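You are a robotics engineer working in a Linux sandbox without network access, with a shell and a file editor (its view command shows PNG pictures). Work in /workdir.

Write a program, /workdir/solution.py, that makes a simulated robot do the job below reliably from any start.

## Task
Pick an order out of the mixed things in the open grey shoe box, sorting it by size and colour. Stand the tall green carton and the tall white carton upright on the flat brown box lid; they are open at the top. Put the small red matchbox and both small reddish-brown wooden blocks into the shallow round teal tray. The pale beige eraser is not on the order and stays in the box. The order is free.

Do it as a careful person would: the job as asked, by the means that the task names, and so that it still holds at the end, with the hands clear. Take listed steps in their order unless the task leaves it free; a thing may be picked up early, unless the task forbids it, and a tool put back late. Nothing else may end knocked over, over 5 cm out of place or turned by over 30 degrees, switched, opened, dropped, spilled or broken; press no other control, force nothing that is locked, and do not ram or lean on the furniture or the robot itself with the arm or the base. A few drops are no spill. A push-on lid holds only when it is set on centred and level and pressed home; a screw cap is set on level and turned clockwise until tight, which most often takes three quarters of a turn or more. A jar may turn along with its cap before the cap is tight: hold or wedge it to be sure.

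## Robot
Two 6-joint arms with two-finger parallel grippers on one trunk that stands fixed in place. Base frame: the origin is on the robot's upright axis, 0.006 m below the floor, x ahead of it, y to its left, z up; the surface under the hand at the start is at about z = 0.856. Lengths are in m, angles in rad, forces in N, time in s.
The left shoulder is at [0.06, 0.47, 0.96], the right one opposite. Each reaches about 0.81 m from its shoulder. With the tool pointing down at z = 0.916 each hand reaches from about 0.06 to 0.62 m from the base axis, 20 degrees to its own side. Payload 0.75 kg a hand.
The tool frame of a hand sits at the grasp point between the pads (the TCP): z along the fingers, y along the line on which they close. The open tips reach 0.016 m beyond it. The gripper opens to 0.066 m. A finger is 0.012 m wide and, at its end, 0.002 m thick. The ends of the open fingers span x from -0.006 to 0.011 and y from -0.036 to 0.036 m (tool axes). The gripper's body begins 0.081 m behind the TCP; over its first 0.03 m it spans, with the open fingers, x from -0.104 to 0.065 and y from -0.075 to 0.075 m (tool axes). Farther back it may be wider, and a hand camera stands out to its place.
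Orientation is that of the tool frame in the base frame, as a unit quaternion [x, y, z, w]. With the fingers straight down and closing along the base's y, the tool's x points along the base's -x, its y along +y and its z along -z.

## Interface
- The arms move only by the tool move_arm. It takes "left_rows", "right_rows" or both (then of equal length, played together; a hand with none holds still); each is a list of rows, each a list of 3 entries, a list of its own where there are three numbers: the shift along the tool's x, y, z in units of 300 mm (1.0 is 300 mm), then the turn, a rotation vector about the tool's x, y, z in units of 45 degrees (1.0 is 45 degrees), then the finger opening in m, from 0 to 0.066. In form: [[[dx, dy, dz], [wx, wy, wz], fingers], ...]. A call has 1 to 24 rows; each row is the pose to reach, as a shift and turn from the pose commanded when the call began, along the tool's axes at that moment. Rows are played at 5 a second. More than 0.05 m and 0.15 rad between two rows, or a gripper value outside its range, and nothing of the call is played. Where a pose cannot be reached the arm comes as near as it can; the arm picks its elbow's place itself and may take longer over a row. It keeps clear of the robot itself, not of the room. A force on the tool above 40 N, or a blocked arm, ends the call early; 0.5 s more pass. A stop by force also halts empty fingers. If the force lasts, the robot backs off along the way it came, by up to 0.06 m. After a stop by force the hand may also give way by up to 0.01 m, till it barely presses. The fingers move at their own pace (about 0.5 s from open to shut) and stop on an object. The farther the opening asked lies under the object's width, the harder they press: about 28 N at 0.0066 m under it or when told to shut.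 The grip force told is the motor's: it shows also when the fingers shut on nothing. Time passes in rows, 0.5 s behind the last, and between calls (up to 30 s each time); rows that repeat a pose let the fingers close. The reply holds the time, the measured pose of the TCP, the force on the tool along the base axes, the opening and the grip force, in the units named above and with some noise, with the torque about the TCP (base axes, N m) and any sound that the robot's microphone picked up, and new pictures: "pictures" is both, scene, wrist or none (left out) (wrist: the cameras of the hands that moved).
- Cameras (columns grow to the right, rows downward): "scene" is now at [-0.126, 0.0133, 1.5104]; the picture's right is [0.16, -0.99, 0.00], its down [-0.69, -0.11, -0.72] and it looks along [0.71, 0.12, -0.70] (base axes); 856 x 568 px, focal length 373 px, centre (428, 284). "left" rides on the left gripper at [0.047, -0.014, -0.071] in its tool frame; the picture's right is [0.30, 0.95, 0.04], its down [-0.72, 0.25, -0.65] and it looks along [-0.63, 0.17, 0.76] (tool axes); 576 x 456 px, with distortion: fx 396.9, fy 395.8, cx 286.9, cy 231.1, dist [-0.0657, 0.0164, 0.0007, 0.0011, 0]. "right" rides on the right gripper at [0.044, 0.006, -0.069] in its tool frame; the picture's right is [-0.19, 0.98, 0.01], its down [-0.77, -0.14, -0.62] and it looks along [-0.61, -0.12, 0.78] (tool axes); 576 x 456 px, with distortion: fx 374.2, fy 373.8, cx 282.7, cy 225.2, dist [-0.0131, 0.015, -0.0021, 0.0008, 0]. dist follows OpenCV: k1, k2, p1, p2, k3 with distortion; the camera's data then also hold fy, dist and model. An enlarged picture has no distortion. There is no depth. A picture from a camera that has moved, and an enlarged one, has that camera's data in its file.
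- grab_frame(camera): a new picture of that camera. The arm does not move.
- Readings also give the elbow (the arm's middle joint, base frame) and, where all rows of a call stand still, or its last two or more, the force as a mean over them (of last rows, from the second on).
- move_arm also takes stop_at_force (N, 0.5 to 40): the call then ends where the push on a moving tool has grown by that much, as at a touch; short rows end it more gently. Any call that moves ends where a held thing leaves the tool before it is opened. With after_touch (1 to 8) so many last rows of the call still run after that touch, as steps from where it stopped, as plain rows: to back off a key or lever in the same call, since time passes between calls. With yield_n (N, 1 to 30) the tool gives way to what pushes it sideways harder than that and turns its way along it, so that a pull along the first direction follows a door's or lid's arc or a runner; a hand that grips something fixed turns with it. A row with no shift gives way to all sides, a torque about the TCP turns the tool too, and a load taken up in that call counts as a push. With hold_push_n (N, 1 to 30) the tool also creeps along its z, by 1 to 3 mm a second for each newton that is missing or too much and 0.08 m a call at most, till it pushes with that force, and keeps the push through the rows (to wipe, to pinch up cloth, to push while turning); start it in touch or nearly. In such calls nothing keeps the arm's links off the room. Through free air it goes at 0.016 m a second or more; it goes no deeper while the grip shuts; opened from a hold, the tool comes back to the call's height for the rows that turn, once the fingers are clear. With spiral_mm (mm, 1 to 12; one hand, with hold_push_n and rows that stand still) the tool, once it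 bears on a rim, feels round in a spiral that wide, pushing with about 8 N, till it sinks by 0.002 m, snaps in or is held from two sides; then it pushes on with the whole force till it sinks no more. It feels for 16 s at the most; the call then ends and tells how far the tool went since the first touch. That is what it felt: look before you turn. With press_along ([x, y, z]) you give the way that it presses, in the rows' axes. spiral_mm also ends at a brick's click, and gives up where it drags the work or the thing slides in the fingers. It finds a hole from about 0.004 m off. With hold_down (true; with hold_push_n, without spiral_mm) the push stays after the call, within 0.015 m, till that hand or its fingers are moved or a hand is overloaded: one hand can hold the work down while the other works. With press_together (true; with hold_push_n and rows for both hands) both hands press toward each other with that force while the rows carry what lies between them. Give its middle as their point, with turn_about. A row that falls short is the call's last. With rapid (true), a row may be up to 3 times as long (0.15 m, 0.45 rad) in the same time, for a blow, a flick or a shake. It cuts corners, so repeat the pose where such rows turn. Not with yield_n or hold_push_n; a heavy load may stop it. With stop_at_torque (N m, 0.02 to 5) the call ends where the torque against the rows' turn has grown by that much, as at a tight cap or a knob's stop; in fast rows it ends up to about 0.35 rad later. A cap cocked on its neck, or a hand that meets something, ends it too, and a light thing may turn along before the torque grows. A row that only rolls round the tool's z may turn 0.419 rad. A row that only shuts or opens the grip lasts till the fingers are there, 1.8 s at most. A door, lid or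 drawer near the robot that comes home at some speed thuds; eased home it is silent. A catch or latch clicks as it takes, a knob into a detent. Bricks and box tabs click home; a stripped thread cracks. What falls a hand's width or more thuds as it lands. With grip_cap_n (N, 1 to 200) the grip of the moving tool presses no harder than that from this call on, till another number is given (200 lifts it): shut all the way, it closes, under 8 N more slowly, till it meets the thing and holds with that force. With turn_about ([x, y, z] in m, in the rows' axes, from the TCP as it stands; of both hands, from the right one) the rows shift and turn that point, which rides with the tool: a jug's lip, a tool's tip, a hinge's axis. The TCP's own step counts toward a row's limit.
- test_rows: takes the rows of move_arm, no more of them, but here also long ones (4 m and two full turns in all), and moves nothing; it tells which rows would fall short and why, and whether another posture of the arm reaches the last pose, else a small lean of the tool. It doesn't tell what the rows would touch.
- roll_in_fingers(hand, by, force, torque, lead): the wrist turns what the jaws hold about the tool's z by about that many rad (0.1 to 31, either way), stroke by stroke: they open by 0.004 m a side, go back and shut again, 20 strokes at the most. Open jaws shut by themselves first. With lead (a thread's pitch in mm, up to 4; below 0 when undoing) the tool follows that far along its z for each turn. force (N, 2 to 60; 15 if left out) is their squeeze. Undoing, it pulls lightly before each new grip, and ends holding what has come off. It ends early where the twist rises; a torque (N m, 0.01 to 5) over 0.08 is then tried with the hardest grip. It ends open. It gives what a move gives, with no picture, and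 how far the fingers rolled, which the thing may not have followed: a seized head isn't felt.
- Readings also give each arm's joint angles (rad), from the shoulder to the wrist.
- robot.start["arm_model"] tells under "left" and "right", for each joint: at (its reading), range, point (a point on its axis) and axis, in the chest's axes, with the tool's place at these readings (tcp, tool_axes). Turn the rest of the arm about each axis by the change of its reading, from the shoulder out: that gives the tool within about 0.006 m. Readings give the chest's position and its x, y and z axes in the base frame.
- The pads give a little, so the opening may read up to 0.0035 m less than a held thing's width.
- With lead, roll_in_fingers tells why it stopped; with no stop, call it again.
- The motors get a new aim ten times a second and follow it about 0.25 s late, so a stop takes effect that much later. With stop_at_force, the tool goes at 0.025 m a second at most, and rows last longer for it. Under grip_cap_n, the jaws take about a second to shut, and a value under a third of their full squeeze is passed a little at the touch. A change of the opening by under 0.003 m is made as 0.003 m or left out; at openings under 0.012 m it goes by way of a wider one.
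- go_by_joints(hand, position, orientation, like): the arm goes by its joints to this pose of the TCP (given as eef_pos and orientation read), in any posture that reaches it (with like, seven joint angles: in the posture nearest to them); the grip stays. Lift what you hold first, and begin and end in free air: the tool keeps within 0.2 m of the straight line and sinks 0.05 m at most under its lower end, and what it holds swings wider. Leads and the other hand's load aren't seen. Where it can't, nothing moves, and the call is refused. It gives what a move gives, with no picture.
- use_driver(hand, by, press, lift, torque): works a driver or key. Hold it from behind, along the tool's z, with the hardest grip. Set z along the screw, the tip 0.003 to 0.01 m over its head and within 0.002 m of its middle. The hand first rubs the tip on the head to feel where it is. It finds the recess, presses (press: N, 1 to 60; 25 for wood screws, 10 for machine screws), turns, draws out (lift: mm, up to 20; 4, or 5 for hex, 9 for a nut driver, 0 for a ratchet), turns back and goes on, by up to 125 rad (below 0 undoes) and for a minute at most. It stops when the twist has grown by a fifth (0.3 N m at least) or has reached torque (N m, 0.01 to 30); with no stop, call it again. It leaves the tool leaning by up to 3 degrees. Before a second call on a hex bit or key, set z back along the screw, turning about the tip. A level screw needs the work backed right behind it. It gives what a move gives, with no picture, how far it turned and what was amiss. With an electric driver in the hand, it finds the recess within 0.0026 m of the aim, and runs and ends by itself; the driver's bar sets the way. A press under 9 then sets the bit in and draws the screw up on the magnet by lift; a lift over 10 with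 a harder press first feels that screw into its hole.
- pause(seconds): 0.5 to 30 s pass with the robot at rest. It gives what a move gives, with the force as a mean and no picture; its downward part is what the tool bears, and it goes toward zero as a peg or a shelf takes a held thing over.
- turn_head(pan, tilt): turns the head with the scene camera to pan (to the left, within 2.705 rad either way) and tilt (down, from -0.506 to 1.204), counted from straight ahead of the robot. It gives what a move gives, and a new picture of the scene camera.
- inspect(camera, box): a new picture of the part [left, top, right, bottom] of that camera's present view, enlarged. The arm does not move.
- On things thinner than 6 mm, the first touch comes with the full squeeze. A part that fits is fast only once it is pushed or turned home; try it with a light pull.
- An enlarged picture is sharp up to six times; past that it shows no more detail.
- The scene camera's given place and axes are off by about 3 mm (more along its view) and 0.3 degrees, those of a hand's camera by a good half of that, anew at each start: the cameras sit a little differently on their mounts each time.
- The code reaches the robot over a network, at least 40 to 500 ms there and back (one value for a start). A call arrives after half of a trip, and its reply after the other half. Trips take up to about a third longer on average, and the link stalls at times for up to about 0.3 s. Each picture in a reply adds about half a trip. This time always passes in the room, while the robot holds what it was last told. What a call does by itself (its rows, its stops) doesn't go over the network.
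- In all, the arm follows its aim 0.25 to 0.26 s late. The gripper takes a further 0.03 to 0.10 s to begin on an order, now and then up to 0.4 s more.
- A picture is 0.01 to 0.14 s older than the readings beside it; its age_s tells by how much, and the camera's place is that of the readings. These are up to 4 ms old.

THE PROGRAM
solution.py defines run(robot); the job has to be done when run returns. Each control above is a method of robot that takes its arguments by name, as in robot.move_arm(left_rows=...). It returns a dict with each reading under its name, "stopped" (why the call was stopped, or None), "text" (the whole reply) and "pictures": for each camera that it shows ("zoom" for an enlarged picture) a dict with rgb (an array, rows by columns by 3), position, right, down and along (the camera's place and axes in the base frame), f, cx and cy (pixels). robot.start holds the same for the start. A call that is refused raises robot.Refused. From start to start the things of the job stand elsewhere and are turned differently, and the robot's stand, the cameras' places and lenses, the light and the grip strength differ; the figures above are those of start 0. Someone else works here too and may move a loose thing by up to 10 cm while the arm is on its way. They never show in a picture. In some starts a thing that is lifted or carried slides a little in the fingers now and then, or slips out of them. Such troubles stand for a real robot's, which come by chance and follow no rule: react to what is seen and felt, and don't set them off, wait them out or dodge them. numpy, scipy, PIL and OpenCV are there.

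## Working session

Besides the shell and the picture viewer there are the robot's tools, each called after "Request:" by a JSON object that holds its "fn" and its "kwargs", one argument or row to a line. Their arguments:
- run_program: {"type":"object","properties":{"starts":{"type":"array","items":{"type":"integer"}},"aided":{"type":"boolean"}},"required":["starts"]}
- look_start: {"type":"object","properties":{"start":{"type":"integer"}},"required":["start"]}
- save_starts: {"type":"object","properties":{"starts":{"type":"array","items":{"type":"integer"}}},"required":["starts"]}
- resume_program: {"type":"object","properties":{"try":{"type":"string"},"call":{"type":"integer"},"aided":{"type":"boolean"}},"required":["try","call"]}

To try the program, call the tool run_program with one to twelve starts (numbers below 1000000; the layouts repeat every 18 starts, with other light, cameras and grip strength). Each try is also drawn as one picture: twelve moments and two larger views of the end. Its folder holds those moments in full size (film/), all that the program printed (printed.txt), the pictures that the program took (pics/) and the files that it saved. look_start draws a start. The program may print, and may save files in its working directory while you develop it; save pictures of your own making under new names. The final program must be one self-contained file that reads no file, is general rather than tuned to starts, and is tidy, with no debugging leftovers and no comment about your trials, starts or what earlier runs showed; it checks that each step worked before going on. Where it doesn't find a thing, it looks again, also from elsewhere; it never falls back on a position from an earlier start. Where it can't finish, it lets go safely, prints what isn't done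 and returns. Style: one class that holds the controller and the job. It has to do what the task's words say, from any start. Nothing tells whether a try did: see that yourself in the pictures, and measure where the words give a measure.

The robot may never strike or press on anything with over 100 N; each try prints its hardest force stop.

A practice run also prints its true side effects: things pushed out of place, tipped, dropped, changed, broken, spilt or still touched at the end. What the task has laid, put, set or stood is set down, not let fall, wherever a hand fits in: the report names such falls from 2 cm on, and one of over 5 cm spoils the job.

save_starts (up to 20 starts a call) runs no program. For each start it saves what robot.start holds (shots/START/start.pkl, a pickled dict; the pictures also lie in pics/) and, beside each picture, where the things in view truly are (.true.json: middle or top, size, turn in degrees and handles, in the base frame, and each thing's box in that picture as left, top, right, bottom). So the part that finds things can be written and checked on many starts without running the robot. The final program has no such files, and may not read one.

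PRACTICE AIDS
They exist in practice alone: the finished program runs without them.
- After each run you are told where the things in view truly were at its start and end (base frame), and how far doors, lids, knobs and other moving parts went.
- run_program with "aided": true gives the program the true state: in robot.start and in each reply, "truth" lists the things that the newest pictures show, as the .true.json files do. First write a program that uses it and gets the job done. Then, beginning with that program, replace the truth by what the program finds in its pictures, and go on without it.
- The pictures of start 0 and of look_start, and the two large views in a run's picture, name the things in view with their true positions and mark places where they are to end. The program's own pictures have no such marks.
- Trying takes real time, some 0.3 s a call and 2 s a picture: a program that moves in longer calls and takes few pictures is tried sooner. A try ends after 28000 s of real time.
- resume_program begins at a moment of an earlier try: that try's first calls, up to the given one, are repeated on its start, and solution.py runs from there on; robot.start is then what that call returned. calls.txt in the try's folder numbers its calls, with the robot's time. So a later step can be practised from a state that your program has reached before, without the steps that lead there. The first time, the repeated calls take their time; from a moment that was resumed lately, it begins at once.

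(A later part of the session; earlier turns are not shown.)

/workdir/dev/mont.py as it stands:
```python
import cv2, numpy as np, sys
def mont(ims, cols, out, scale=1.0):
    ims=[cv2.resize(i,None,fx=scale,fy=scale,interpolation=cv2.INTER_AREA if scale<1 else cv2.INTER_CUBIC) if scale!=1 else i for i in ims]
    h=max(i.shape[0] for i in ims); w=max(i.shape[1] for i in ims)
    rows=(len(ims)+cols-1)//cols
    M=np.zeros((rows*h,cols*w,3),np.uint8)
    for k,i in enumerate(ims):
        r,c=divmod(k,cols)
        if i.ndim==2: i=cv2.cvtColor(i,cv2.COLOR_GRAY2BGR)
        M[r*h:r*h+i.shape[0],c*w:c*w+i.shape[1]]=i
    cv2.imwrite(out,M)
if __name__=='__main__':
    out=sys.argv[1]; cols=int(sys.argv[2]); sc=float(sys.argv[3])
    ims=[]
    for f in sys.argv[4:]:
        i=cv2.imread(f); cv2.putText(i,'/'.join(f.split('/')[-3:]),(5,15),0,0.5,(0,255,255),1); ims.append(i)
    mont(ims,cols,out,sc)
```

```bash
cd /workdir && sed -n 276,322p src/f_job.py; cat src/c_vision.py src/d_find.py
```

```text
    def look_around(self, held=None):
        """Checks with the scene camera where the large things are; tells whether any has moved."""
        view = self.scene_view(np.concatenate([corners(thing) for thing in self.things.values()]), 0.1)
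        return any([self.relocate(view, name) for name, thing in self.things.items() if thing is not held])

    def seek_carton(self, name):
        """Looks with the hands' cameras for a carton that the scene camera does not make out."""
        for holder in ("lid", "box"):
            if self.things[name].match < SEEN:
                points = self.places_on(holder, self.things[name])[::7] + 0.12 * UP
                self.relocate(self.look_down(self.nearest_hand("lid"), points, 0.31, []), name)

    def scan(self, hand, places, expected):
        """The small things on some places, seen by a hand from as many sides as it takes to find those expected."""
        large, earlier, found, unseen = list(self.things.values()), [], [], places[::29] + 0.02 * UP
        while len(unseen) and len(earlier) < 3 and len(ordered(found)) < expected:
            view = self.look_down(hand, unseen, 0.29, earlier)
            found += find_small(view, places, large + found, SMALL, expected - len(ordered(found)))
            if len(found) == len(ordered(found)):
                found += find_small(view, places, large + found, ("eraser",), 1)
            missed = ~shows(view, unseen) | hidden(view.eye, unseen, solids(*large))
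            unseen = unseen[missed] if missed.sum() > 5 else unseen
        return found

    def take_stock(self):
        """Finds the small things: in the tray, then in the box, and on the table if none is left there."""
        hand, block, large = self.nearest_hand("tray"), new_thing("block", UP), list(self.things.values())
        in_tray = self.places_on("tray", block)
        self.small = find_small(self.scene_view(corners(self.things["tray"]), 0.06), in_tray, large)
        if len(self.small) == SMALL_COUNT:
            return
        if not self.arms[hand].sightings:
            self.calibrate(hand)
        self.small = self.small + self.scan(hand, self.places_on("box", block), SMALL_COUNT - len(self.small))
        if self.waiting_small():
            return
        self.small = max(self.small_in_tray(), ordered(self.scan(hand, in_tray, SMALL_COUNT)), key=len)
        if len(self.small) == SMALL_COUNT:
            return
        self.small = self.small + self.scan(hand, self.places_on_table(block, (0.14, 0.14)), 1)
        if not self.waiting_small():
            self.clear_hands()
            places = self.places_on_table(block, (0.18, 0.28))
            self.small += find_small(self.scene_view(places[::7], 0.03), places, large, SMALL, 1)

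    # ------------------------------------------------------------ handling

# ---------------------------------------------------------------- pictures

EDGE_BINS = 16


def make_view(picture):
    """A picture without distortion, as brightness and two hues, with maps of its edges."""
    rgb, f = picture["rgb"], picture["f"]
    centre = np.array([picture["cx"], picture["cy"]]) - 0.5
    if picture.get("dist") is not None:
        lens = np.array([[f, 0, centre[0]], [0, picture.get("fy", f), centre[1]], [0, 0, 1]])
        ideal = np.array([[f, 0, centre[0]], [0, f, centre[1]], [0, 0, 1]])
        maps = cv2.initUndistortRectifyMap(lens, np.array(picture["dist"], float), None, ideal,
                                           rgb.shape[1::-1], cv2.CV_32FC1)
        rgb = cv2.remap(rgb, *maps, cv2.INTER_LINEAR, borderMode=cv2.BORDER_REPLICATE)
    red, green, blue = cv2.split(np.log(cv2.GaussianBlur(rgb.astype(np.float32), (0, 0), 1.5) + 8))
    lab = cv2.cvtColor(cv2.GaussianBlur(rgb.astype(np.float32) / 255, (0, 0), 0.9), cv2.COLOR_RGB2Lab)
    lab *= np.float32([1, 1.5, 1.5]) / (cv2.blur(lab[..., 0], (15, 15)) + 30)[..., None]
    axes = Rotation.from_matrix(np.c_[picture["right"], picture["down"], picture["along"]])
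    usable = np.zeros(rgb.shape[:2], np.uint8)
    usable[4:-4, 4:-4] = 1
    return Record(rgb=rgb, lab=lab, colour=np.dstack([(red + green + blue) / 3, red - green, green - blue]),
                  f=f, centre=centre, eye=np.array(picture["position"], float), axes=axes.as_matrix(),
                  usable=usable, edge_gap=edge_gaps(lab), masks={})


def edge_gaps(lab):
    """For each direction, how far each pixel is from the nearest edge that runs that way."""
    dx, dy = (cv2.Sobel(lab, cv2.CV_32F, a, 1 - a) / 8 for a in (1, 0))
    xx, yy, xy = (dx * dx).sum(-1), (dy * dy).sum(-1), (dx * dy).sum(-1)
    across = np.arctan2(2 * xy, xx - yy) / 2
    strength = 1e4 * np.sqrt(np.hypot(2 * xy, xx - yy))
    least = max(70.0, 2.5 * float(np.percentile(strength, 30)))
    edges = cv2.Canny((strength * np.cos(across)).astype(np.int16),
                      (strength * np.sin(across)).astype(np.int16), least, 2 * least, L2gradient=True)
    bins = (across / np.pi + 0.5) * EDGE_BINS
    gaps = []
    for index in range(EDGE_BINS):
        alike = abs((bins - index + EDGE_BINS / 2) % EDGE_BINS - EDGE_BINS / 2) < 1.3
        gaps.append(cv2.distanceTransform(np.uint8(~(alike & (edges > 0))), cv2.DIST_L2, 3))
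    return np.minimum(gaps, 200)


def project(view, points, eye=None, axes=None):
    """Pixels of points, for the view's own camera pose or for other poses of that camera."""
    eye, axes = (view.eye, view.axes) if eye is None else (eye, axes)
    local = (points - eye[..., None, :]) @ axes
    return local[..., :2] / np.maximum(local[..., 2:], 1e-3) * view.f + view.centre


def unproject(view, pixels, height):
    """Where the rays through these pixels reach a height."""
    rays = np.c_[(np.atleast_2d(pixels) - view.centre) / view.f, np.ones(np.size(pixels) // 2)]
    rays = rays @ view.axes.T
    return view.eye + rays * (height - view.eye[2]) / np.minimum(rays[:, 2:], -1e-3)


def cells(view, pixels):
    """Row and column indices of pixels, held inside the picture."""
    rows, columns = view.usable.shape
    return (np.clip(pixels[..., 1] + 0.5, 0, rows - 1).astype(int),
            np.clip(pixels[..., 0] + 0.5, 0, columns - 1).astype(int))


def shows(view, points):
    """Which points lie in the usable part of a picture."""
    return view.usable[cells(view, project(view, points))] > 0


def silhouette(view, points, grown=0):
    """Mask of the convex outline of those points that lie before the camera, grown by some pixels."""
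    mask = np.zeros_like(view.usable)
    points = points[(points - view.eye) @ view.axes[:, 2] > 0.004]
    if len(points):
        hull = cv2.convexHull(np.int32(np.rint(project(view, points))))
        cv2.fillConvexPoly(mask, hull, 1)
        cv2.polylines(mask, [hull], True, 1, 1 + 2 * grown)
    return mask > 0


def edge_score(view, strokes, tolerance):
    """Share of the strokes (pairs of pixels along a model's edges) that lie on like edges."""
    start, run = strokes[..., 0::2, :], strokes[..., 1::2, :] - strokes[..., 0::2, :]
    bins = np.rint(np.arctan2(run[..., 1], run[..., 0]) / np.pi * EDGE_BINS).astype(int) % EDGE_BINS
    at = cells(view, start)
    match = 1 / (1 + (view.edge_gap[(bins,) + at] / tolerance) ** 2)
    return np.where(view.usable[at], match, 0.3).sum(-1) / max(match.shape[-1], 10)


def stroke_slopes(draw, guess):
    """Pixels and normals of the strokes, and how each parameter shifts them along the normals."""
    strokes = draw(guess + np.r_[np.zeros((1, len(guess))), 1e-3 * np.eye(len(guess))])
    start, run = strokes[:, 0::2], strokes[0, 1::2] - strokes[0, 0::2]
    normals = unit(run[:, ::-1] * [1, -1])
    return start[0], normals, ((start[1:] - start[0]) * normals).sum(-1).T / 1e-3


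def nearest_edges(view, pixels, normals, radius):
    """Offset along each normal to the best edge within the radius, and how clear that edge is."""
    offsets = np.arange(-radius - 1.5, radius + 1.6, 0.5)
    across = pixels[:, None] + offsets[:, None] * normals[:, None]
    profile = sum(cv2.remap(view.lab, np.float32(across + step * normals[:, None, ::-1] * [1, -1]), None,
                            cv2.INTER_LINEAR, borderMode=cv2.BORDER_REPLICATE) for step in (-2, 0, 2))
    slope = norm(profile[:, 4:] - profile[:, :-4]) / 6
    before, middle, after, offsets = slope[:, :-2], slope[:, 1:-1], slope[:, 2:], offsets[3:-3]
    peaks = middle * ((middle >= before) & (middle > after))
    best = np.arange(len(pixels)), (peaks / (1 + (offsets / radius) ** 2)).argmax(1)
    shift = 0.25 * (after - before)[best] / np.maximum((2 * middle - before - after)[best], 1e-6)
    clear = np.clip(peaks[best] / 0.02, 0, 1) ** 2 * view.usable[cells(view, pixels)]
    return offsets[best[1]] + np.clip(shift, -0.5, 0.5), clear


def polish(sketches, guess):
    """Pulls the strokes onto the nearest edges; gives the parameters and their covariance."""
    for radius in (4, 3, 3, 2, 2):
        parts = []
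        for view, draw in sketches:
            pixels, normals, slopes = stroke_slopes(draw, guess)
            parts.append((slopes, *nearest_edges(view, pixels, normals, radius)))
        slopes, offsets, clear = (np.concatenate(column) for column in zip(*parts))
        step = np.zeros(len(guess))
        for _ in range(3):
            weights = 0.25 * clear / (1 + ((offsets - slopes @ step) / (0.4 * radius)) ** 2)
            covariance = np.linalg.inv(slopes.T @ (slopes * weights[:, None]) + np.eye(len(guess)))
            step = covariance @ (slopes.T @ (weights * offsets) - guess)
        guess = guess + step
    return guess, covariance


def fit(sketches, tries):
    """The best values of six parameters, each scaled to be about -1 to 1 beforehand.

    Each sketch is a view and a function that draws the strokes in it for rows of parameters.
    """
    def score(rows, tolerance):
        edges = [edge_score(view, draw(rows), tolerance) for view, draw in sketches]
        return np.mean(edges, axis=0) - 0.004 * (rows ** 2).sum(-1)

    random = np.random.default_rng(0)
    slopes = np.concatenate([stroke_slopes(draw, np.zeros(6))[2] for _, draw in sketches])
    metric = slopes.T @ slopes / len(slopes)
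    rows = np.r_[np.zeros((1, 6)), random.normal(size=(tries, 6))]
    scale = np.clip(np.sqrt(np.trace(metric)) / 3, 3, 24)
    while True:
        ranked = rows[np.argsort(-score(rows, max(0.6 * scale, 1.5)))[:400]]
        kept = []
        while len(ranked) and len(kept) < 16:
            kept.append(ranked[0])
            apart = ranked - ranked[0]
            ranked = ranked[((apart @ metric) * apart).sum(-1) > scale ** 2]
        if scale < 2:
            break
        spread = np.linalg.cholesky(np.linalg.inv(4 * np.eye(6) + 3 * metric / scale ** 2))
        around = np.repeat(kept, 70, axis=0)
        rows = np.r_[kept, around + random.normal(size=around.shape) @ spread.T]
        scale *= 0.72
    polished = [polish(sketches, row) for row in kept[:5]]
    return polished[score(np.array([row for row, _ in polished]), 1.5).argmax()]


# ---------------------------------------------------------------- finding things

# The least and the most brightness, redness and yellowness of each thing, as logarithms.
COLOURS = {
    "box": ((4.3, -0.2, -0.25), (6, 0.15, 0.2)), "lid": ((3.8, 0.2, 0.15), (5.3, 0.56, 0.55)),
    "tray": ((3.3, -3, -0.3), (6, -0.5, 0.35)), "green carton": ((3, -3, 0.36), (6, -0.15, 3)),
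    "white carton": ((4.7, -0.15, -0.2), (6, 0.12, 0.22))}
SEEN, WELL_SEEN = 0.6, 0.72
SMALL_DOUBT, CARTON_DOUBT = (0.001, 0.037, 0.015), (0.001, 0.04, 0.035)


def coloured(view, name):
    """Mask of the pixels that have the colour of a thing."""
    if name not in view.masks:
        low, high = COLOURS[name]
        view.masks[name] = ((view.colour > low) & (view.colour < high)).all(-1)
    return view.masks[name]


def in_sight(view, thing, shares, others, group=1):
    """Those of a thing's points, or groups of points, that no thing hides."""
    cuboids = solids(*others) + (solids(thing) if thing.name == "box" else [])
    return shares[np.repeat(~hidden(view.eye, points_of(thing, shares[::group]), cuboids), group)]


def strokes_of(view, thing, others, count):
    return in_sight(view, thing, outline(thing, view.eye, count), others, 2)


def likeness(view, thing, strokes, spots, tolerance):
    """How well a picture bears out one pose of a thing or many, from 0 to 1, by edges and colour."""
    at = cells(view, project(view, points_of(thing, spots)))
    colour = (np.where(view.usable[at], coloured(view, thing.name)[at], 0.5).sum(-1) + 0.5) / (len(spots) + 1)
    distance = np.median(norm(thing.position + thing.size[2] * UP - view.eye))
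    edges = edge_score(view, project(view, points_of(thing, strokes)), max(1.5, tolerance * view.f / distance))
    return (2 * edges + colour) / 3


def match_of(view, thing, others):
    spots = in_sight(view, thing, patches(thing, view.eye), others)
    return likeness(view, thing, strokes_of(view, thing, others, 120), spots, 0.0013)


def refine(views, thing, others, doubt=(0.001, 0.003, 0.003)):
    """A thing fitted to some pictures; in doubt are also its level, its scale and how slender it is."""
    step = min(0.008, thing.size.max() / 16)
    ray = thing.position + thing.size[2] * UP - views[0].eye

    def varied(rows):
        x, y, yaw, rise, scale, stretch = np.moveaxis(rows * [step, step, 0.08, *doubt], -1, 0)[..., None]
        slide = (rise + (scale + stretch) * thing.size[2]) * ray / ray[2] * [1, 1, 0]
        return changed(thing, position=thing.position + np.concatenate([x, y, rise], -1) + slide,
                       axes=turn("Z", yaw_of(thing) + yaw[..., 0]),
                       size=thing.size * (1 + scale + stretch * [-1, -1, 1])[..., None, :])

    def sketch(view, strokes):
        return view, lambda rows: project(view, points_of(varied(rows), strokes))

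    outlines = [strokes_of(view, thing, others, 150 if thing.size.max() > 0.1 else 50) for view in views]
    outlines = [strokes[np.repeat(shows(view, points_of(thing, strokes[::2])), 2)]
                for view, strokes in zip(views, outlines)]
    sketches = [sketch(view, strokes) for view, strokes in zip(views, outlines) if len(strokes) > 20]
    if not sketches:
        return changed(thing, match=0.0)
    result = varied(fit(sketches, 800)[0])
    result.size = result.size[0]
    result.match = match_of(views[0], result, others) * has_room(result, others)
    return result


def has_room(thing, others):
    """Whether a thing, in one pose or many, stands clear of the others."""
    spine = np.c_[[-0.25, 0, 0.25], np.zeros(3), np.full(3, 0.5)]
    return gaps(points_of(thing, spine), solids(*others)).min(-1) > 0.35 * thing.size.min()


def search(view, thing, places, others, count):
    """The likeliest poses of a thing that stands on one of the places, turned any way."""
    places = places[shows(view, places + thing.size[2] * UP)]
    if not len(places):
        return []
    step = thing.size[:2].max() / 16
    walls = [other for other in others if other.name == "box" and thing.name in CARTONS]
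    poses = []
    for yaw in [0] if thing.name == "tray" else np.arange(-0.5, 0.5, 1 / 24) * np.pi:
        trials = changed(thing, position=places, axes=turn("Z", yaw))
        model = changed(trials, position=places.mean(0))
        scores = likeness(view, trials, strokes_of(view, model, walls, 60), patches(model, view.eye), 0.6 * step)
        poses.append(np.c_[places, np.full(len(places), yaw), scores][has_room(trials, others)])
    poses, found = np.concatenate(poses), []
    while len(poses) and len(found) < count:
        best = poses[poses[:, 4].argmax()]
        found.append(changed(thing, position=best[:3], axes=turn("Z", best[3])))
        poses = poses[(norm(poses[:, :2] - best[:2]) > 3 * step) | (abs(np.sin(poses[:, 3] - best[3])) > 0.4)]
    return found


def places_around(middle, reach, thing):
    """A level grid of places within reach (along x and y) of the middle, fine enough for a thing."""
    step = thing.size[:2].max() / 16
    return middle + grid(*[np.arange(-span, span, step) for span in reach], [0])


def best_of(things):
    return max(things, key=lambda thing: thing.match)


def find(view, thing, places, others, **doubt):
    """The best fit of a thing on one of the places; its match tells whether it is there."""
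    guesses = search(view, thing, places, others, 3)
    return best_of([changed(thing, match=0.0)] + [refine([view], guess, others, **doubt) for guess in guesses])


def mark_small(view, ground):
    """Sets the colours of the small things apart from that of the ground on which they lie."""
    usual = np.median(view.colour[cells(view, project(view, ground))], axis=0)
    light, red, yellow = np.moveaxis(view.colour - usual, -1, 0)
    reddish = (red - 0.3 * np.minimum(yellow, 0) > 0.085) & (view.colour[..., 1] > 0.1)
    view.masks.update(dict.fromkeys(SMALL, reddish), eraser=(red < -0.03) & (light > 0.1))


def sorted_by_colour(view, thing, others):
    """A small thing refitted as the matchbox if its top has two colours, and otherwise as a block."""
    steps = np.linspace(-0.36, 0.36, 9)
    _, red, yellow = view.colour[cells(view, project(view, points_of(thing, grid(steps, steps / 2, [1]))))].T
    name = "matchbox" if np.ptp(np.percentile(red - yellow, [8, 92])) > 0.22 else "block"
    if name == thing.name or thing.size[2] > thing.size[1]:
        return thing
    height = USUAL_SIZE[name][2]
    top = unproject(view, project(view, points_of(thing, UP[None])), thing.position[2] + height)[0]
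    other = new_thing(name, top - height * UP, yaw_of(thing))
    return changed(refine([view], other, others, SMALL_DOUBT), match=thing.match)


def find_small(view, places, others, names=SMALL, most=SMALL_COUNT):
    """The small things that lie on these places, on whichever face."""
    tops = places + 0.017 * UP
    open_to_view = shows(view, tops) & ~hidden(view.eye, tops, solids(*others))
    places, tops, found = places[open_to_view], tops[open_to_view], []
    if len(places) < 30:
        return found
    mark_small(view, places)
    width = max(2, int(0.006 * view.f / np.median(norm(tops - view.eye))))
    core = cv2.erode(coloured(view, names[0]) & view.usable, np.ones((width, width)))
    while len(found) < most:
        for thing in others + found:
            if thing.size.max() < 0.1:
                core[silhouette(view, corners(thing), width // 2)] = 0
        near = cv2.dilate(core, np.ones((4 * width, 4 * width))) > 0
        spots, best = places[near[cells(view, project(view, tops))]], None
        for face in ([0, 1, 2], [0, 2, 1], [1, 2, 0]):
            shapes = [new_thing(name, places[0], size=np.array(USUAL_SIZE[name])[face]) for name in names]
            fitted = best_of(find(view, shape, spots, others + found, doubt=SMALL_DOUBT) for shape in shapes)
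            if best is None or fitted.match > max(best.match + 0.08, WELL_SEEN):
                best = fitted
            if best.match > WELL_SEEN:
                break
        if best.match < SEEN:
            break
        found.append(sorted_by_colour(view, best, others + found) if best.name in SMALL else best)
    return found


def find_again(view, thing, others):
    """A thing as a close view shows it: in its place, unless it fits clearly better nearby."""
    places = places_around(thing.position, (0.06, 0.06), thing)
    if thing.name in SMALL:
        mark_small(view, places[shows(view, places)] if shows(view, places).any() else places)
    seen, rival = refine([view], thing, others), find(view, thing, places, others)
    return rival if rival.match > seen.match + 0.08 else seen


def align(view, pivot, covariance, landmarks, others):
    """Shifts a hand's camera, and turns it about the pivot, until the landmarks fit its picture.

    Gives the view so moved, that shift and turn, their covariance, and how well the edges fit.
    """
    strokes = np.concatenate([
        points_of(thing, strokes_of(view, thing, [other for other in landmarks + others if other is not thing],
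                                    int(500 * thing.size[:2].mean()))) for thing in landmarks])
    strokes = strokes[np.repeat((abs(project(view, strokes[::2]) - view.centre) < view.centre + 20).all(-1), 2)]
    if shows(view, strokes[::2]).sum() < 15:
        return view, np.zeros(6), covariance, 0.0
    spread = np.linalg.cholesky(covariance)

    def camera(rows):
        steps = rows @ spread.T
        turns = spin(steps[..., 3:])
        return pivot + steps[..., :3] + turns @ (view.eye - pivot), turns @ view.axes

    values, rest = fit([(view, lambda rows: project(view, strokes, *camera(rows)))], 3000)
    moved = changed(view, **dict(zip(("eye", "axes"), camera(values))))
    strokes = strokes[np.repeat(shows(moved, strokes[::2]), 2)]
    return moved, spread @ values, spread @ rest @ spread.T, edge_score(moved, project(moved, strokes), 1.5)
```

```bash
cd /workdir && cat src/e_plan.py; cat dev/lib.py dev/build.sh dev/sub.py
```

```text
# ---------------------------------------------------------------- planning

PINCH = np.array([0.003, 0.0, 0.01])
EASY_REACH, LOADED_REACH = 0.556, 0.53
HEADROOM = 0.032
TOO_COSTLY = 16.0
TWISTS = np.radians(np.arange(-135, 136, 15))


def frame_points(low, high, spacing):
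    """Points along the edges of a cuboid and over its face at the high z."""
    points = grid(*[np.linspace(a, b, int(np.ceil((b - a) / spacing)) + 1) for a, b in zip(low, high)])
    outermost = np.isclose(points, low) | np.isclose(points, high)
    return points[(outermost.sum(1) > 1) | np.isclose(points[:, 2], high[2])]


def finger_points(opening):
    """Points on the tapering part of the finger on the tool's +y side."""
    back, across, outer = grid(np.linspace(0, 1, 9), (-1, 0, 1), (0, 1)).T
    return np.c_[0.003 * (1 - back) + across * (0.006 + 0.027 * back),
                 opening / 2 + 0.002 * back + outer * (0.003 + 0.024 * back), 0.016 - 0.063 * back]


def mask_fingers(camera, opening):
    """Takes the fingers out of the usable part of a view that is given in the tool's frame."""
    for side in (1, -1):
        camera.usable[silhouette(camera, finger_points(opening) * [1, side, 1], 8)] = 0


def hand_points(hand, opening):
    """Points on the fingers with their slides, and on the gripper's body, in the tool's frame."""
    finger = np.r_[finger_points(opening), frame_points([-0.024, opening / 2 + 0.004, -0.073],
                                                        [0.024, opening / 2 + 0.029, -0.055], 0.016)]
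    rail = frame_points([-0.028, -0.075, -0.098], [0.025, 0.075, -0.073], 0.015)
    camera = frame_points([0.043, -0.012, -0.09], [0.067, 0.012, -0.068], 0.0125) + [0, 0.015 * SIDE[hand], 0]
    bracket = frame_points([-0.104, -0.022, -0.137], [-0.03, 0.022, -0.096], 0.015)
    wrist = frame_points([-0.04, -0.04, -0.22], [0.04, 0.04, -0.135], 0.03)
    return np.r_[finger, finger * [1, -1, 1]], np.r_[rail, camera, bracket, wrist]


def clutter_behind(holder):
    """A cuboid that stands for whatever is on the table behind the box, the lid or the tray."""
    extent = np.ptp(corners(holder), axis=0) / 2
    return holder.position + [extent[0] + 0.17, 0, 0.075], np.eye(3), np.array([0.15, extent[1], 0.075])


def shortfall(value, limit, ample):
    """A cost that is nil for an ample value, 2 at the limit and grows steeply beyond it."""
    lack = np.maximum((ample - value) / (ample - limit), 0)
    return 2 * lack ** 2 + 30 * np.maximum(lack - 1, 0)


def strain(hand, positions, axes):
    """Cost of tool poses that bring the arm near full stretch, or a joint near its end."""
    _, shoulder, elbow, roll, pitch, twist = np.moveaxis(inverse(hand, positions, axes), -1, 0)
    return (shortfall(elbow, 0.72, 0.95) + shortfall(elbow, 2.9, 2.6) + shortfall(shoulder, 1.15, 1.0)
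            + shortfall(abs(roll), 2.2, 1.6) + shortfall(pitch, 2.1, 1.95) + shortfall(pitch, 0.2, 0.45)
            + shortfall(abs(twist), 2.9, 2.75))


def eased(hand, positions, axes, pivots, most, reach=EASY_REACH):
    """Tool poses leant about the pivots toward the shoulder, as far as reach asks and `most` allows."""
    out, lever = pivots - SHOULDER[hand], positions - WRIST_TO_TCP * axes[..., 2] - pivots
    hinge = unit(np.cross(out, UP))
    along, across = (out * lever).sum(-1), (out * np.cross(lever, hinge)).sum(-1)
    wanted = (reach ** 2 - norm(out) ** 2 - norm(lever) ** 2) / 2 / np.hypot(along, across)
    lean = np.clip(np.arccos(np.clip(wanted, -1, 1)) - np.arctan2(across, along) % (2 * np.pi), 0, most)
    turns = spin(hinge * lean[..., None])
    return pivots + (turns @ (positions - pivots)[..., None])[..., 0], turns @ axes


def rise(hand, position, axes, height):
    """Poses of the tool on its way straight up to a height."""
    steps = np.linspace(0, max(height - position[2], 0), 7)
    positions = position + steps[:, None] * UP
    return eased(hand, positions, axes, positions, np.clip(8 * (steps - 0.01), 0, 1.2))


def swing(hand, start, end):
    """Poses of the tool while the joints turn evenly from one pose to another."""
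    return forward(hand, np.linspace(inverse(hand, *start), inverse(hand, *end), 18))


def route(hand, start, end, opening, cuboids):
    """Poses that take an empty hand up, across and down, no higher than the obstacles call for."""
    cloud, routes = np.concatenate(hand_points(hand, opening)), []
    for height in np.arange(min(start[0][2], end[0][2]), max(start[0][2], end[0][2], 1.2) + 0.03, 0.03):
        up, down = rise(hand, *start, height), rise(hand, *end, height)
        across = swing(hand, (up[0][-1], up[1][-1]), (down[0][-1], down[1][-1]))
        poses = [np.concatenate([first, second, third[::-1]]) for first, second, third in zip(up, across, down)]
        room = gaps(carry(cloud, *poses), cuboids).min(-1)
        away = [norm(carry(cloud[::20], *poses) - carry(cloud[::20], *pose)).max(-1) for pose in (start, end)]
        wanted = np.minimum(0.03, np.minimum(room[0] + 0.1 * away[0], room[-1] + 0.1 * away[1]))
        routes.append((shortfall((room - wanted).min(), -0.015, 0) + strain(hand, *poses).max() + height, poses))
    return min(routes, key=lambda entry: entry[0])[1]


def share_seen(camera, positions, axes, points):
    """Share of the points that a hand's camera has in its picture, for each of these tool poses."""
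    return shows(camera, (points - positions[:, None]) @ axes).mean(-1)


def pose_gaps(positions, axes, pose):
    """How far tool poses are from another one, a turn counted at the fingers' length."""
    return norm(positions - pose[0]) + 0.06 * norm(spin_vector(axes @ pose[1].T))


def outlook(arm, points, distance, cuboids, earlier):
    """A tool pose from which an arm's camera looks down on the points, unlike the earlier poses."""
    hand, camera = arm.hand, arm.camera
    forth, aside, roll = grid((-0.2, 0, 0.2, 0.4), (-0.4, -0.2, 0, 0.2, 0.4), np.arange(24) * np.pi / 12).T
    looking = turn("YXZ", -forth, aside, roll) @ DOWN
    axes = looking @ camera.axes.T
    positions = points.mean(0) - distance * looking[..., 2] - axes @ camera.eye
    way = abs(inverse(hand, positions, axes) - inverse(hand, *arm.command)).max(-1)
    costs = (strain(hand, positions, axes) + 6 * (1 - share_seen(camera, positions, axes, points))
             + 3 * (forth ** 2 + aside ** 2) + 0.15 * way
             + sum(shortfall(pose_gaps(positions, axes, pose), 0.04, 0.18) for pose in earlier))
    best = np.argsort(costs)[:60]
    room = gaps(carry(np.concatenate(hand_points(hand, OPEN)), positions[best], axes[best]), cuboids).min(-1)
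    best = best[np.argmin(costs[best] + shortfall(room, 0.025, 0.05))]
    return positions[best], axes[best]


def carton_grasps(carton):
    """Grasps across a carton, over its middle, with the hand's camera looking down."""
    way, tilt, depth, aside = grid((0, np.pi), np.radians(np.arange(-6, 80, 6)),
                                   (0.031, 0.037, 0.044, 0.052), (-1, 0, 1)).T
    axes = turn("XZY", -0.05 * aside, way, tilt) @ DOWN
    play = (OPEN - carton.size[1]) / 2
    offsets = np.c_[0 * aside, 0.5 * play * aside, carton.size[2] - depth] - axes @ PINCH
    costs = 0.4 * tilt ** 2 + shortfall(depth, 0.022, 0.052) + 0.8 * abs(aside)
    return [Record(offset=offsets, axes=axes, cost=costs, opening=OPEN, width=carton.size[1])]


def small_grasps(thing):
    """Grasps across a small thing and along it, with the finger tips down on the ground."""
    way, skew, tilt, roll = np.radians(grid((0, 180), range(-20, 21, 10), range(-48, 49, 8), range(-20, 21, 5))).T
    families = []
    for (quarter, width), spare in itertools.product(enumerate(thing.size[1::-1]), (0.013, 0.022)):
        opening = min(width + spare, OPEN)
        axes = turn("ZXY", quarter * np.pi / 2 + way + skew, roll, tilt) @ DOWN
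        offsets = -axes @ PINCH * [1, 1, 0]
        offsets[:, 2] = abs(axes[:, 2]) @ [0.006, opening / 2, 0.016] - 0.003 * axes[:, 2, 0]
        play = opening * np.cos(skew) * np.cos(roll) - 0.012 * abs(np.sin(skew)) - width
        bite = thing.size[2] - (opening + width) / 2 * abs(np.sin(roll))
        costs = (6 * skew ** 2 + 0.8 * tilt ** 2 + 5 * roll ** 2
                 + shortfall(play, 0.005, 0.02) + shortfall(bite, 0.004, 0.012))
        families.append(Record(offset=offsets, axes=axes, cost=costs, opening=opening, width=width))
    return families


def grasp_pose(thing, grasp):
    return thing.position + (thing.axes @ grasp.offset[..., None])[..., 0], thing.axes @ grasp.axes


def way_in(thing, grasp):
    """Seven tool poses, from where the hand hovers over a thing down to the grasp."""
    position, axes = grasp_pose(thing, grasp)
    positions = carry(np.linspace(1, 0, 7)[:, None] * grasp.back, position, thing.axes)
    above = positions[..., 2] - thing.position[..., None, 2] - thing.size[2]
    return eased(grasp.hand, positions, axes[..., None, :, :], positions, np.clip(5 * (above - 0.005), 0, 0.3))


def best_grasps(arm, thing, cuboids, count=24):
    """The grasps of a thing that leave an arm most reach and room, each with its way in."""
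    hand, camera, grasps = arm.hand, arm.camera, []
    for family in carton_grasps(thing) if thing.name in CARTONS else small_grasps(thing):
        fingers, body = hand_points(hand, family.opening)

        def crowding(positions, axes):
            room = np.minimum(gaps(carry(fingers, positions, axes), cuboids).min(-1),
                              gaps(carry(body, positions, axes), cuboids + solids(thing)).min(-1) - 0.002)
            return shortfall(room, 0.001, 0.012)

        positions, axes = grasp_pose(thing, family)
        family.cost += sum(shortfall(pose_gaps(positions, axes, pose), -0.01, 0.03) for pose in arm.failed_grasps)
        costs = family.cost + strain(hand, positions, axes)
        likely = np.flatnonzero(costs < 5)
        for index in likely[np.argsort(costs[likely] + crowding(positions[likely], axes[likely]))[:count]]:
            offset, axes = family.offset[index], family.axes[index]
            ways = []
            for slant in (0, 0.5, 1):
                back = unit((1 - slant) * (UP - axes[2, 1] * axes[:, 1]) - slant * axes[:, 2])
                back *= min((thing.size[2] + 0.052 - offset[2]) / back[2], 0.16)
                grasp = changed(family, hand=hand, offset=offset, axes=axes, back=back)
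                poses = way_in(thing, grasp)
                seen = share_seen(camera, *poses, points_of(thing, grid((-0.5, 0, 0.5), (-0.5, 0, 0.5), [1])))
                grasp.cost = (family.cost[index] + strain(hand, *poses).max() + crowding(*poses).max()
                              + shortfall(seen[0], 0.3, 1))
                ways.append(grasp)
            grasps.append(cheapest(ways))
    return sorted(grasps, key=lambda grasp: grasp.cost)[:count]


def cheapest(choices):
    return min(choices, key=lambda choice: choice.cost, default=Record(cost=np.inf))


# A carrying path has six poses on the way up, seven on the way across and six on the way down.
WAY_UP, WAY_ACROSS, WAY_DOWN = slice(0, 6), slice(5, 14), slice(13, 18)
PROGRESS = np.r_[np.zeros(5), np.linspace(0, 1, 9), np.ones(5)]
LIFTED = np.r_[np.linspace(0, 1, 6), np.ones(7), np.linspace(1, 0, 6)]


def carrying_path(thing, grasp, place, twist, height):
    """Tool poses that carry a thing at a height to a place, or to each of many, and turn it by `twist`."""
    feet = thing.position + PROGRESS[:, None] * (place - thing.position)[..., None, :]
    feet[..., 2] += LIFTED * (height - feet[..., 2])
    axes = turn("Z", yaw_of(thing) + PROGRESS * np.asarray(twist)[..., None])
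    lean, reach = (0.35, LOADED_REACH) if thing.name in CARTONS else (0.9, EASY_REACH)
    lean *= np.clip((LIFTED * (height - place[..., 2:]) - 0.02) / 0.1, 0, 1)
    positions, axes = eased(grasp.hand, feet + axes @ grasp.offset, axes @ grasp.axes, feet, lean, reach)
    dip = abs((axes @ grasp.axes.T)[..., 2, :2]) @ thing.size[:2] / 2
    return positions + dip[..., None] * UP, axes


def plan_move(thing, grasps, holder, spots, spot_costs, height, cuboids, twists=TWISTS):
    """The cheapest way to carry a thing, with one of the grasps, to one of the spots on a holder."""
    index, twists = np.repeat(range(len(spots)), len(twists)), np.tile(twists, len(spots))
    places, basic = carry(spots[index], holder.position, holder.axes), spot_costs[index] + 0.08 * twists ** 2
    skin = frame_points(-thing.size / 2, thing.size / 2, thing.size.max() / 8) * [1, 1, -1] + thing.size[2] / 2 * UP
    standing = turn("Z", yaw_of(thing) + twists)
    basic += shortfall(gaps(carry(skin[skin[:, 2] > 0.005], places, standing), cuboids).min(-1), 0.008, 0.025)
    shortlist = []
    for grasp in grasps:
        hand = grasp.hand
        positions, axes = carrying_path(thing, grasp, places, twists, height)
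        leaving = way_in(changed(thing, position=places, axes=standing), grasp)
        joints = inverse(hand, positions, axes)
        costs = (grasp.cost + basic + np.maximum(strain(hand, positions, axes).max(1), strain(hand, *leaving).max(1))
                 + shortfall(abs(np.diff(joints, axis=1)).max((1, 2)), 1.0, 0.5)
                 + shortfall(joints[..., 2].min(1), 1.0, 1.2) * (thing.name in CARTONS))
        shortlist += [Record(thing=thing, grasp=grasp, holder=holder, place=places[at], twist=twists[at],
                             height=height, cost=costs[at]) for at in np.argsort(costs)[:40]]
    plans = []
    for plan in sorted(shortlist, key=lambda plan: plan.cost)[:200]:
        if plan.cost > min(cheapest(plans).cost - 0.1, TOO_COSTLY):
            break
        positions, axes = carrying_path(thing, plan.grasp, plan.place, plan.twist, height)
        cloud = np.concatenate(hand_points(plan.grasp.hand, plan.grasp.opening))
        leaving = way_in(placed(plan), plan.grasp)
        room = gaps(np.r_[carry(cloud, positions[1:], axes[1:]), carry(cloud, *leaving)], cuboids).min()
        held = gaps(carry((skin - plan.grasp.offset) @ plan.grasp.axes, positions, axes), cuboids).min(-1)
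        plan.cost += (shortfall(room, 0.001, 0.012) + shortfall(held[WAY_ACROSS][1:].min(), 0.006, 0.025)
                      + shortfall(held[WAY_UP].min() - min(held[0], 0.012), -0.011, 0))
        plans.append(plan)
    return cheapest(plans)


def placed(plan):
    """The thing of a plan as it will stand afterwards."""
    return changed(plan.thing, position=plan.place, axes=turn("Z", yaw_of(plan.thing) + plan.twist))


def obstacles(things):
    """Cuboids that a hand and its load keep clear of; a finger may brush a small thing."""
    cuboids = []
    for thing in things:
        if thing.name in HOLDERS:
            cuboids.append(clutter_behind(thing))
        if thing.name == "box" or thing.name in CARTONS:
            cuboids += solids(thing)
        elif thing.name not in HOLDERS:
            cuboids += solids(changed(thing, size=thing.size - [0.004, 0.004, 0]))
    return cuboids


def plan_onto_lid(carton, grasps, box, lid, others):
    """The best way to stand a carton on the lid; the first one goes to the half far from the box."""
    half = np.sign(within(lid, box.position)[1])
    for other in others:
        if other.name in CARTONS and margin(lid, other.position) > 0:
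            half = np.sign(within(lid, other.position)[1])
    spots = grid((-0.025, 0, 0.025), np.linspace(-0.085, 0.085, 7), [lid.size[2]])
    costs = (norm(spots[:, :2] - [0, -0.07 * half]) / 0.08) ** 2
    return plan_move(carton, grasps, lid, spots, costs, top_of(box) + HEADROOM, obstacles(others))


def plan_relays(thing, grasps, box, others, taker):
    """For each turn, the best way to shift a thing within the box toward the hand that is to take it on."""
    spots = grid((-0.025, 0, 0.025), np.linspace(-0.1, 0.1, 11) * (1 if thing.name in CARTONS else 0.6), [FLOOR])
    distances = norm(spots - within(box, SHOULDER[taker]))
    costs = (15 if thing.name in CARTONS else 2) * (distances - distances.min())
    plans = [plan_move(thing, grasps, box, spots, costs, thing.position[2] + HEADROOM, obstacles(others), [twist])
             for twist in TWISTS]
    return sorted((plan for plan in plans if plan.cost < TOO_COSTLY), key=lambda plan: plan.cost)


def plan_into_tray(thing, grasps, box, tray, others):
    """The best way to lay a small thing into the tray, at best on one of three spots around its middle."""
    radius, angle = grid((0.025, 0.042), np.arange(12) * np.pi / 6).T
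    spots = np.c_[radius * np.cos(angle), radius * np.sin(angle), np.full(len(angle), FLOOR)] @ tray.axes
    costs = 60 * (0.042 - radius) + 0.6 * (1 - np.cos(3 * angle)) + 0.2 * (1 - np.cos(angle))
    return plan_move(thing, grasps, tray, spots, costs, top_of(box) + HEADROOM, obstacles(others))


import sys,glob,pickle,json,time; sys.path.insert(0,'/workdir/dev')
for _f in sorted(glob.glob('/workdir/src/*.py')): exec(compile(open(_f).read(),_f,'exec'))
from mont import mont
from plan0 import things as true_things
np.set_printoptions(precision=1,suppress=True,linewidth=220)
NM={'pasta box':'green carton','fragrant rice box':'white carton','shoe box':'box','box lid':'lid','matchbox':'matchbox','cedar block':'block','suede eraser':'eraser','teal lid':'tray'}
def conv(o):
    n=NM.get(o['name'])
    if n is None: return None
    if n=='tray': return new_thing(n,np.array(o['top'])-[0,0,.004],0)
    p=[*o['centre'][:2],o['foot_top_z'][0]]; y=np.radians(o.get('yaw',0))
    if n=='box': return new_thing(n,p,y+np.pi/2)
    if n=='lid': return new_thing(n,p,y+np.pi/2)
    return new_thing(n,p,y,o['size'])
def truth(s): return [t for t in map(conv,true_things(s)) if t]+([new_thing('matchbox',[.286,-.209,.858],np.radians(-92),[.05,.028,.013])] if s%18==17 else [])
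def named(T,n): return [t for t in T if t.name==n][0]
def dots(im,st,col=(255,0,255)):
    for a in st[0::2]:
        if abs(a).max()<3000: cv2.circle(im,(int(a[0]*16),int(a[1]*16)),16,col,-1,cv2.LINE_AA,4)
def bgr(v):
    im=v.rgb[...,::-1].copy(); im[v.usable==0]=im[v.usable==0]//2+np.uint8([60,0,0]); return im
def label(im,t): cv2.putText(im,t,(5,20),0,.6,(0,255,255),2); return im
def err(a,t):
    dy=(np.degrees(yaw_of(a)-yaw_of(t))+90)%180-90
    return f"{a.name[:5]:5s} {a.match:.2f} d{np.round((a.position-t.position)*1000).astype(int)} {dy:4.0f} s{np.round((a.size-t.size)*1000).astype(int)}"
def show(im,v,ts,col=(255,0,255)):
    for t in ts: dots(im,project(v,points_of(t,strokes_of(v,t,[o for o in ts if o is not t],150 if t.size.max()>.1 else 50))),col)
    return im

def fake(s):
    st=pickle.load(open(f'/workdir/shots/{s}/start.pkl','rb'))
    me=OrderPicker(Record(start=st,Refused=ValueError)); T=truth(s)
    me.things={t.name:t for t in T if t.name in HOLDERS+CARTONS}; me.small=[t for t in T if t.name not in me.things]
    for t in T: t.match=.9
    return me
def load(f):
    d=pickle.load(open(f,'rb')); A=d['axes']
    v=make_view(dict(rgb=cv2.imdecode(d['png'],1),f=d['f'],cx=d['centre'][0]+.5,cy=d['centre'][1]+.5,position=d['eye'],right=A[:,0],down=A[:,1],along=A[:,2]))
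    v.usable=cv2.imdecode(d['usable'],0); return v,Record(**d)
def mm(x): return np.rint(np.asarray(x)*1000).astype(int)
def desc(t): return f'{t.name}{mm(t.position)} y{np.degrees(yaw_of(t)):.0f} s{mm(t.size)} m{t.match:.2f}'
cd /workdir; cat src/*.py > solution.py; [ "$1" = final ] || cat dev/tail.py >> solution.py; python3 -c "import ast;ast.parse(open('solution.py').read())"; wc -l solution.py
def sub(f,a,b):
    s=open('/workdir/'+f).read(); assert s.count(a)==1,(f,s.count(a),a); open('/workdir/'+f,'w').write(s.replace(a,b))
```

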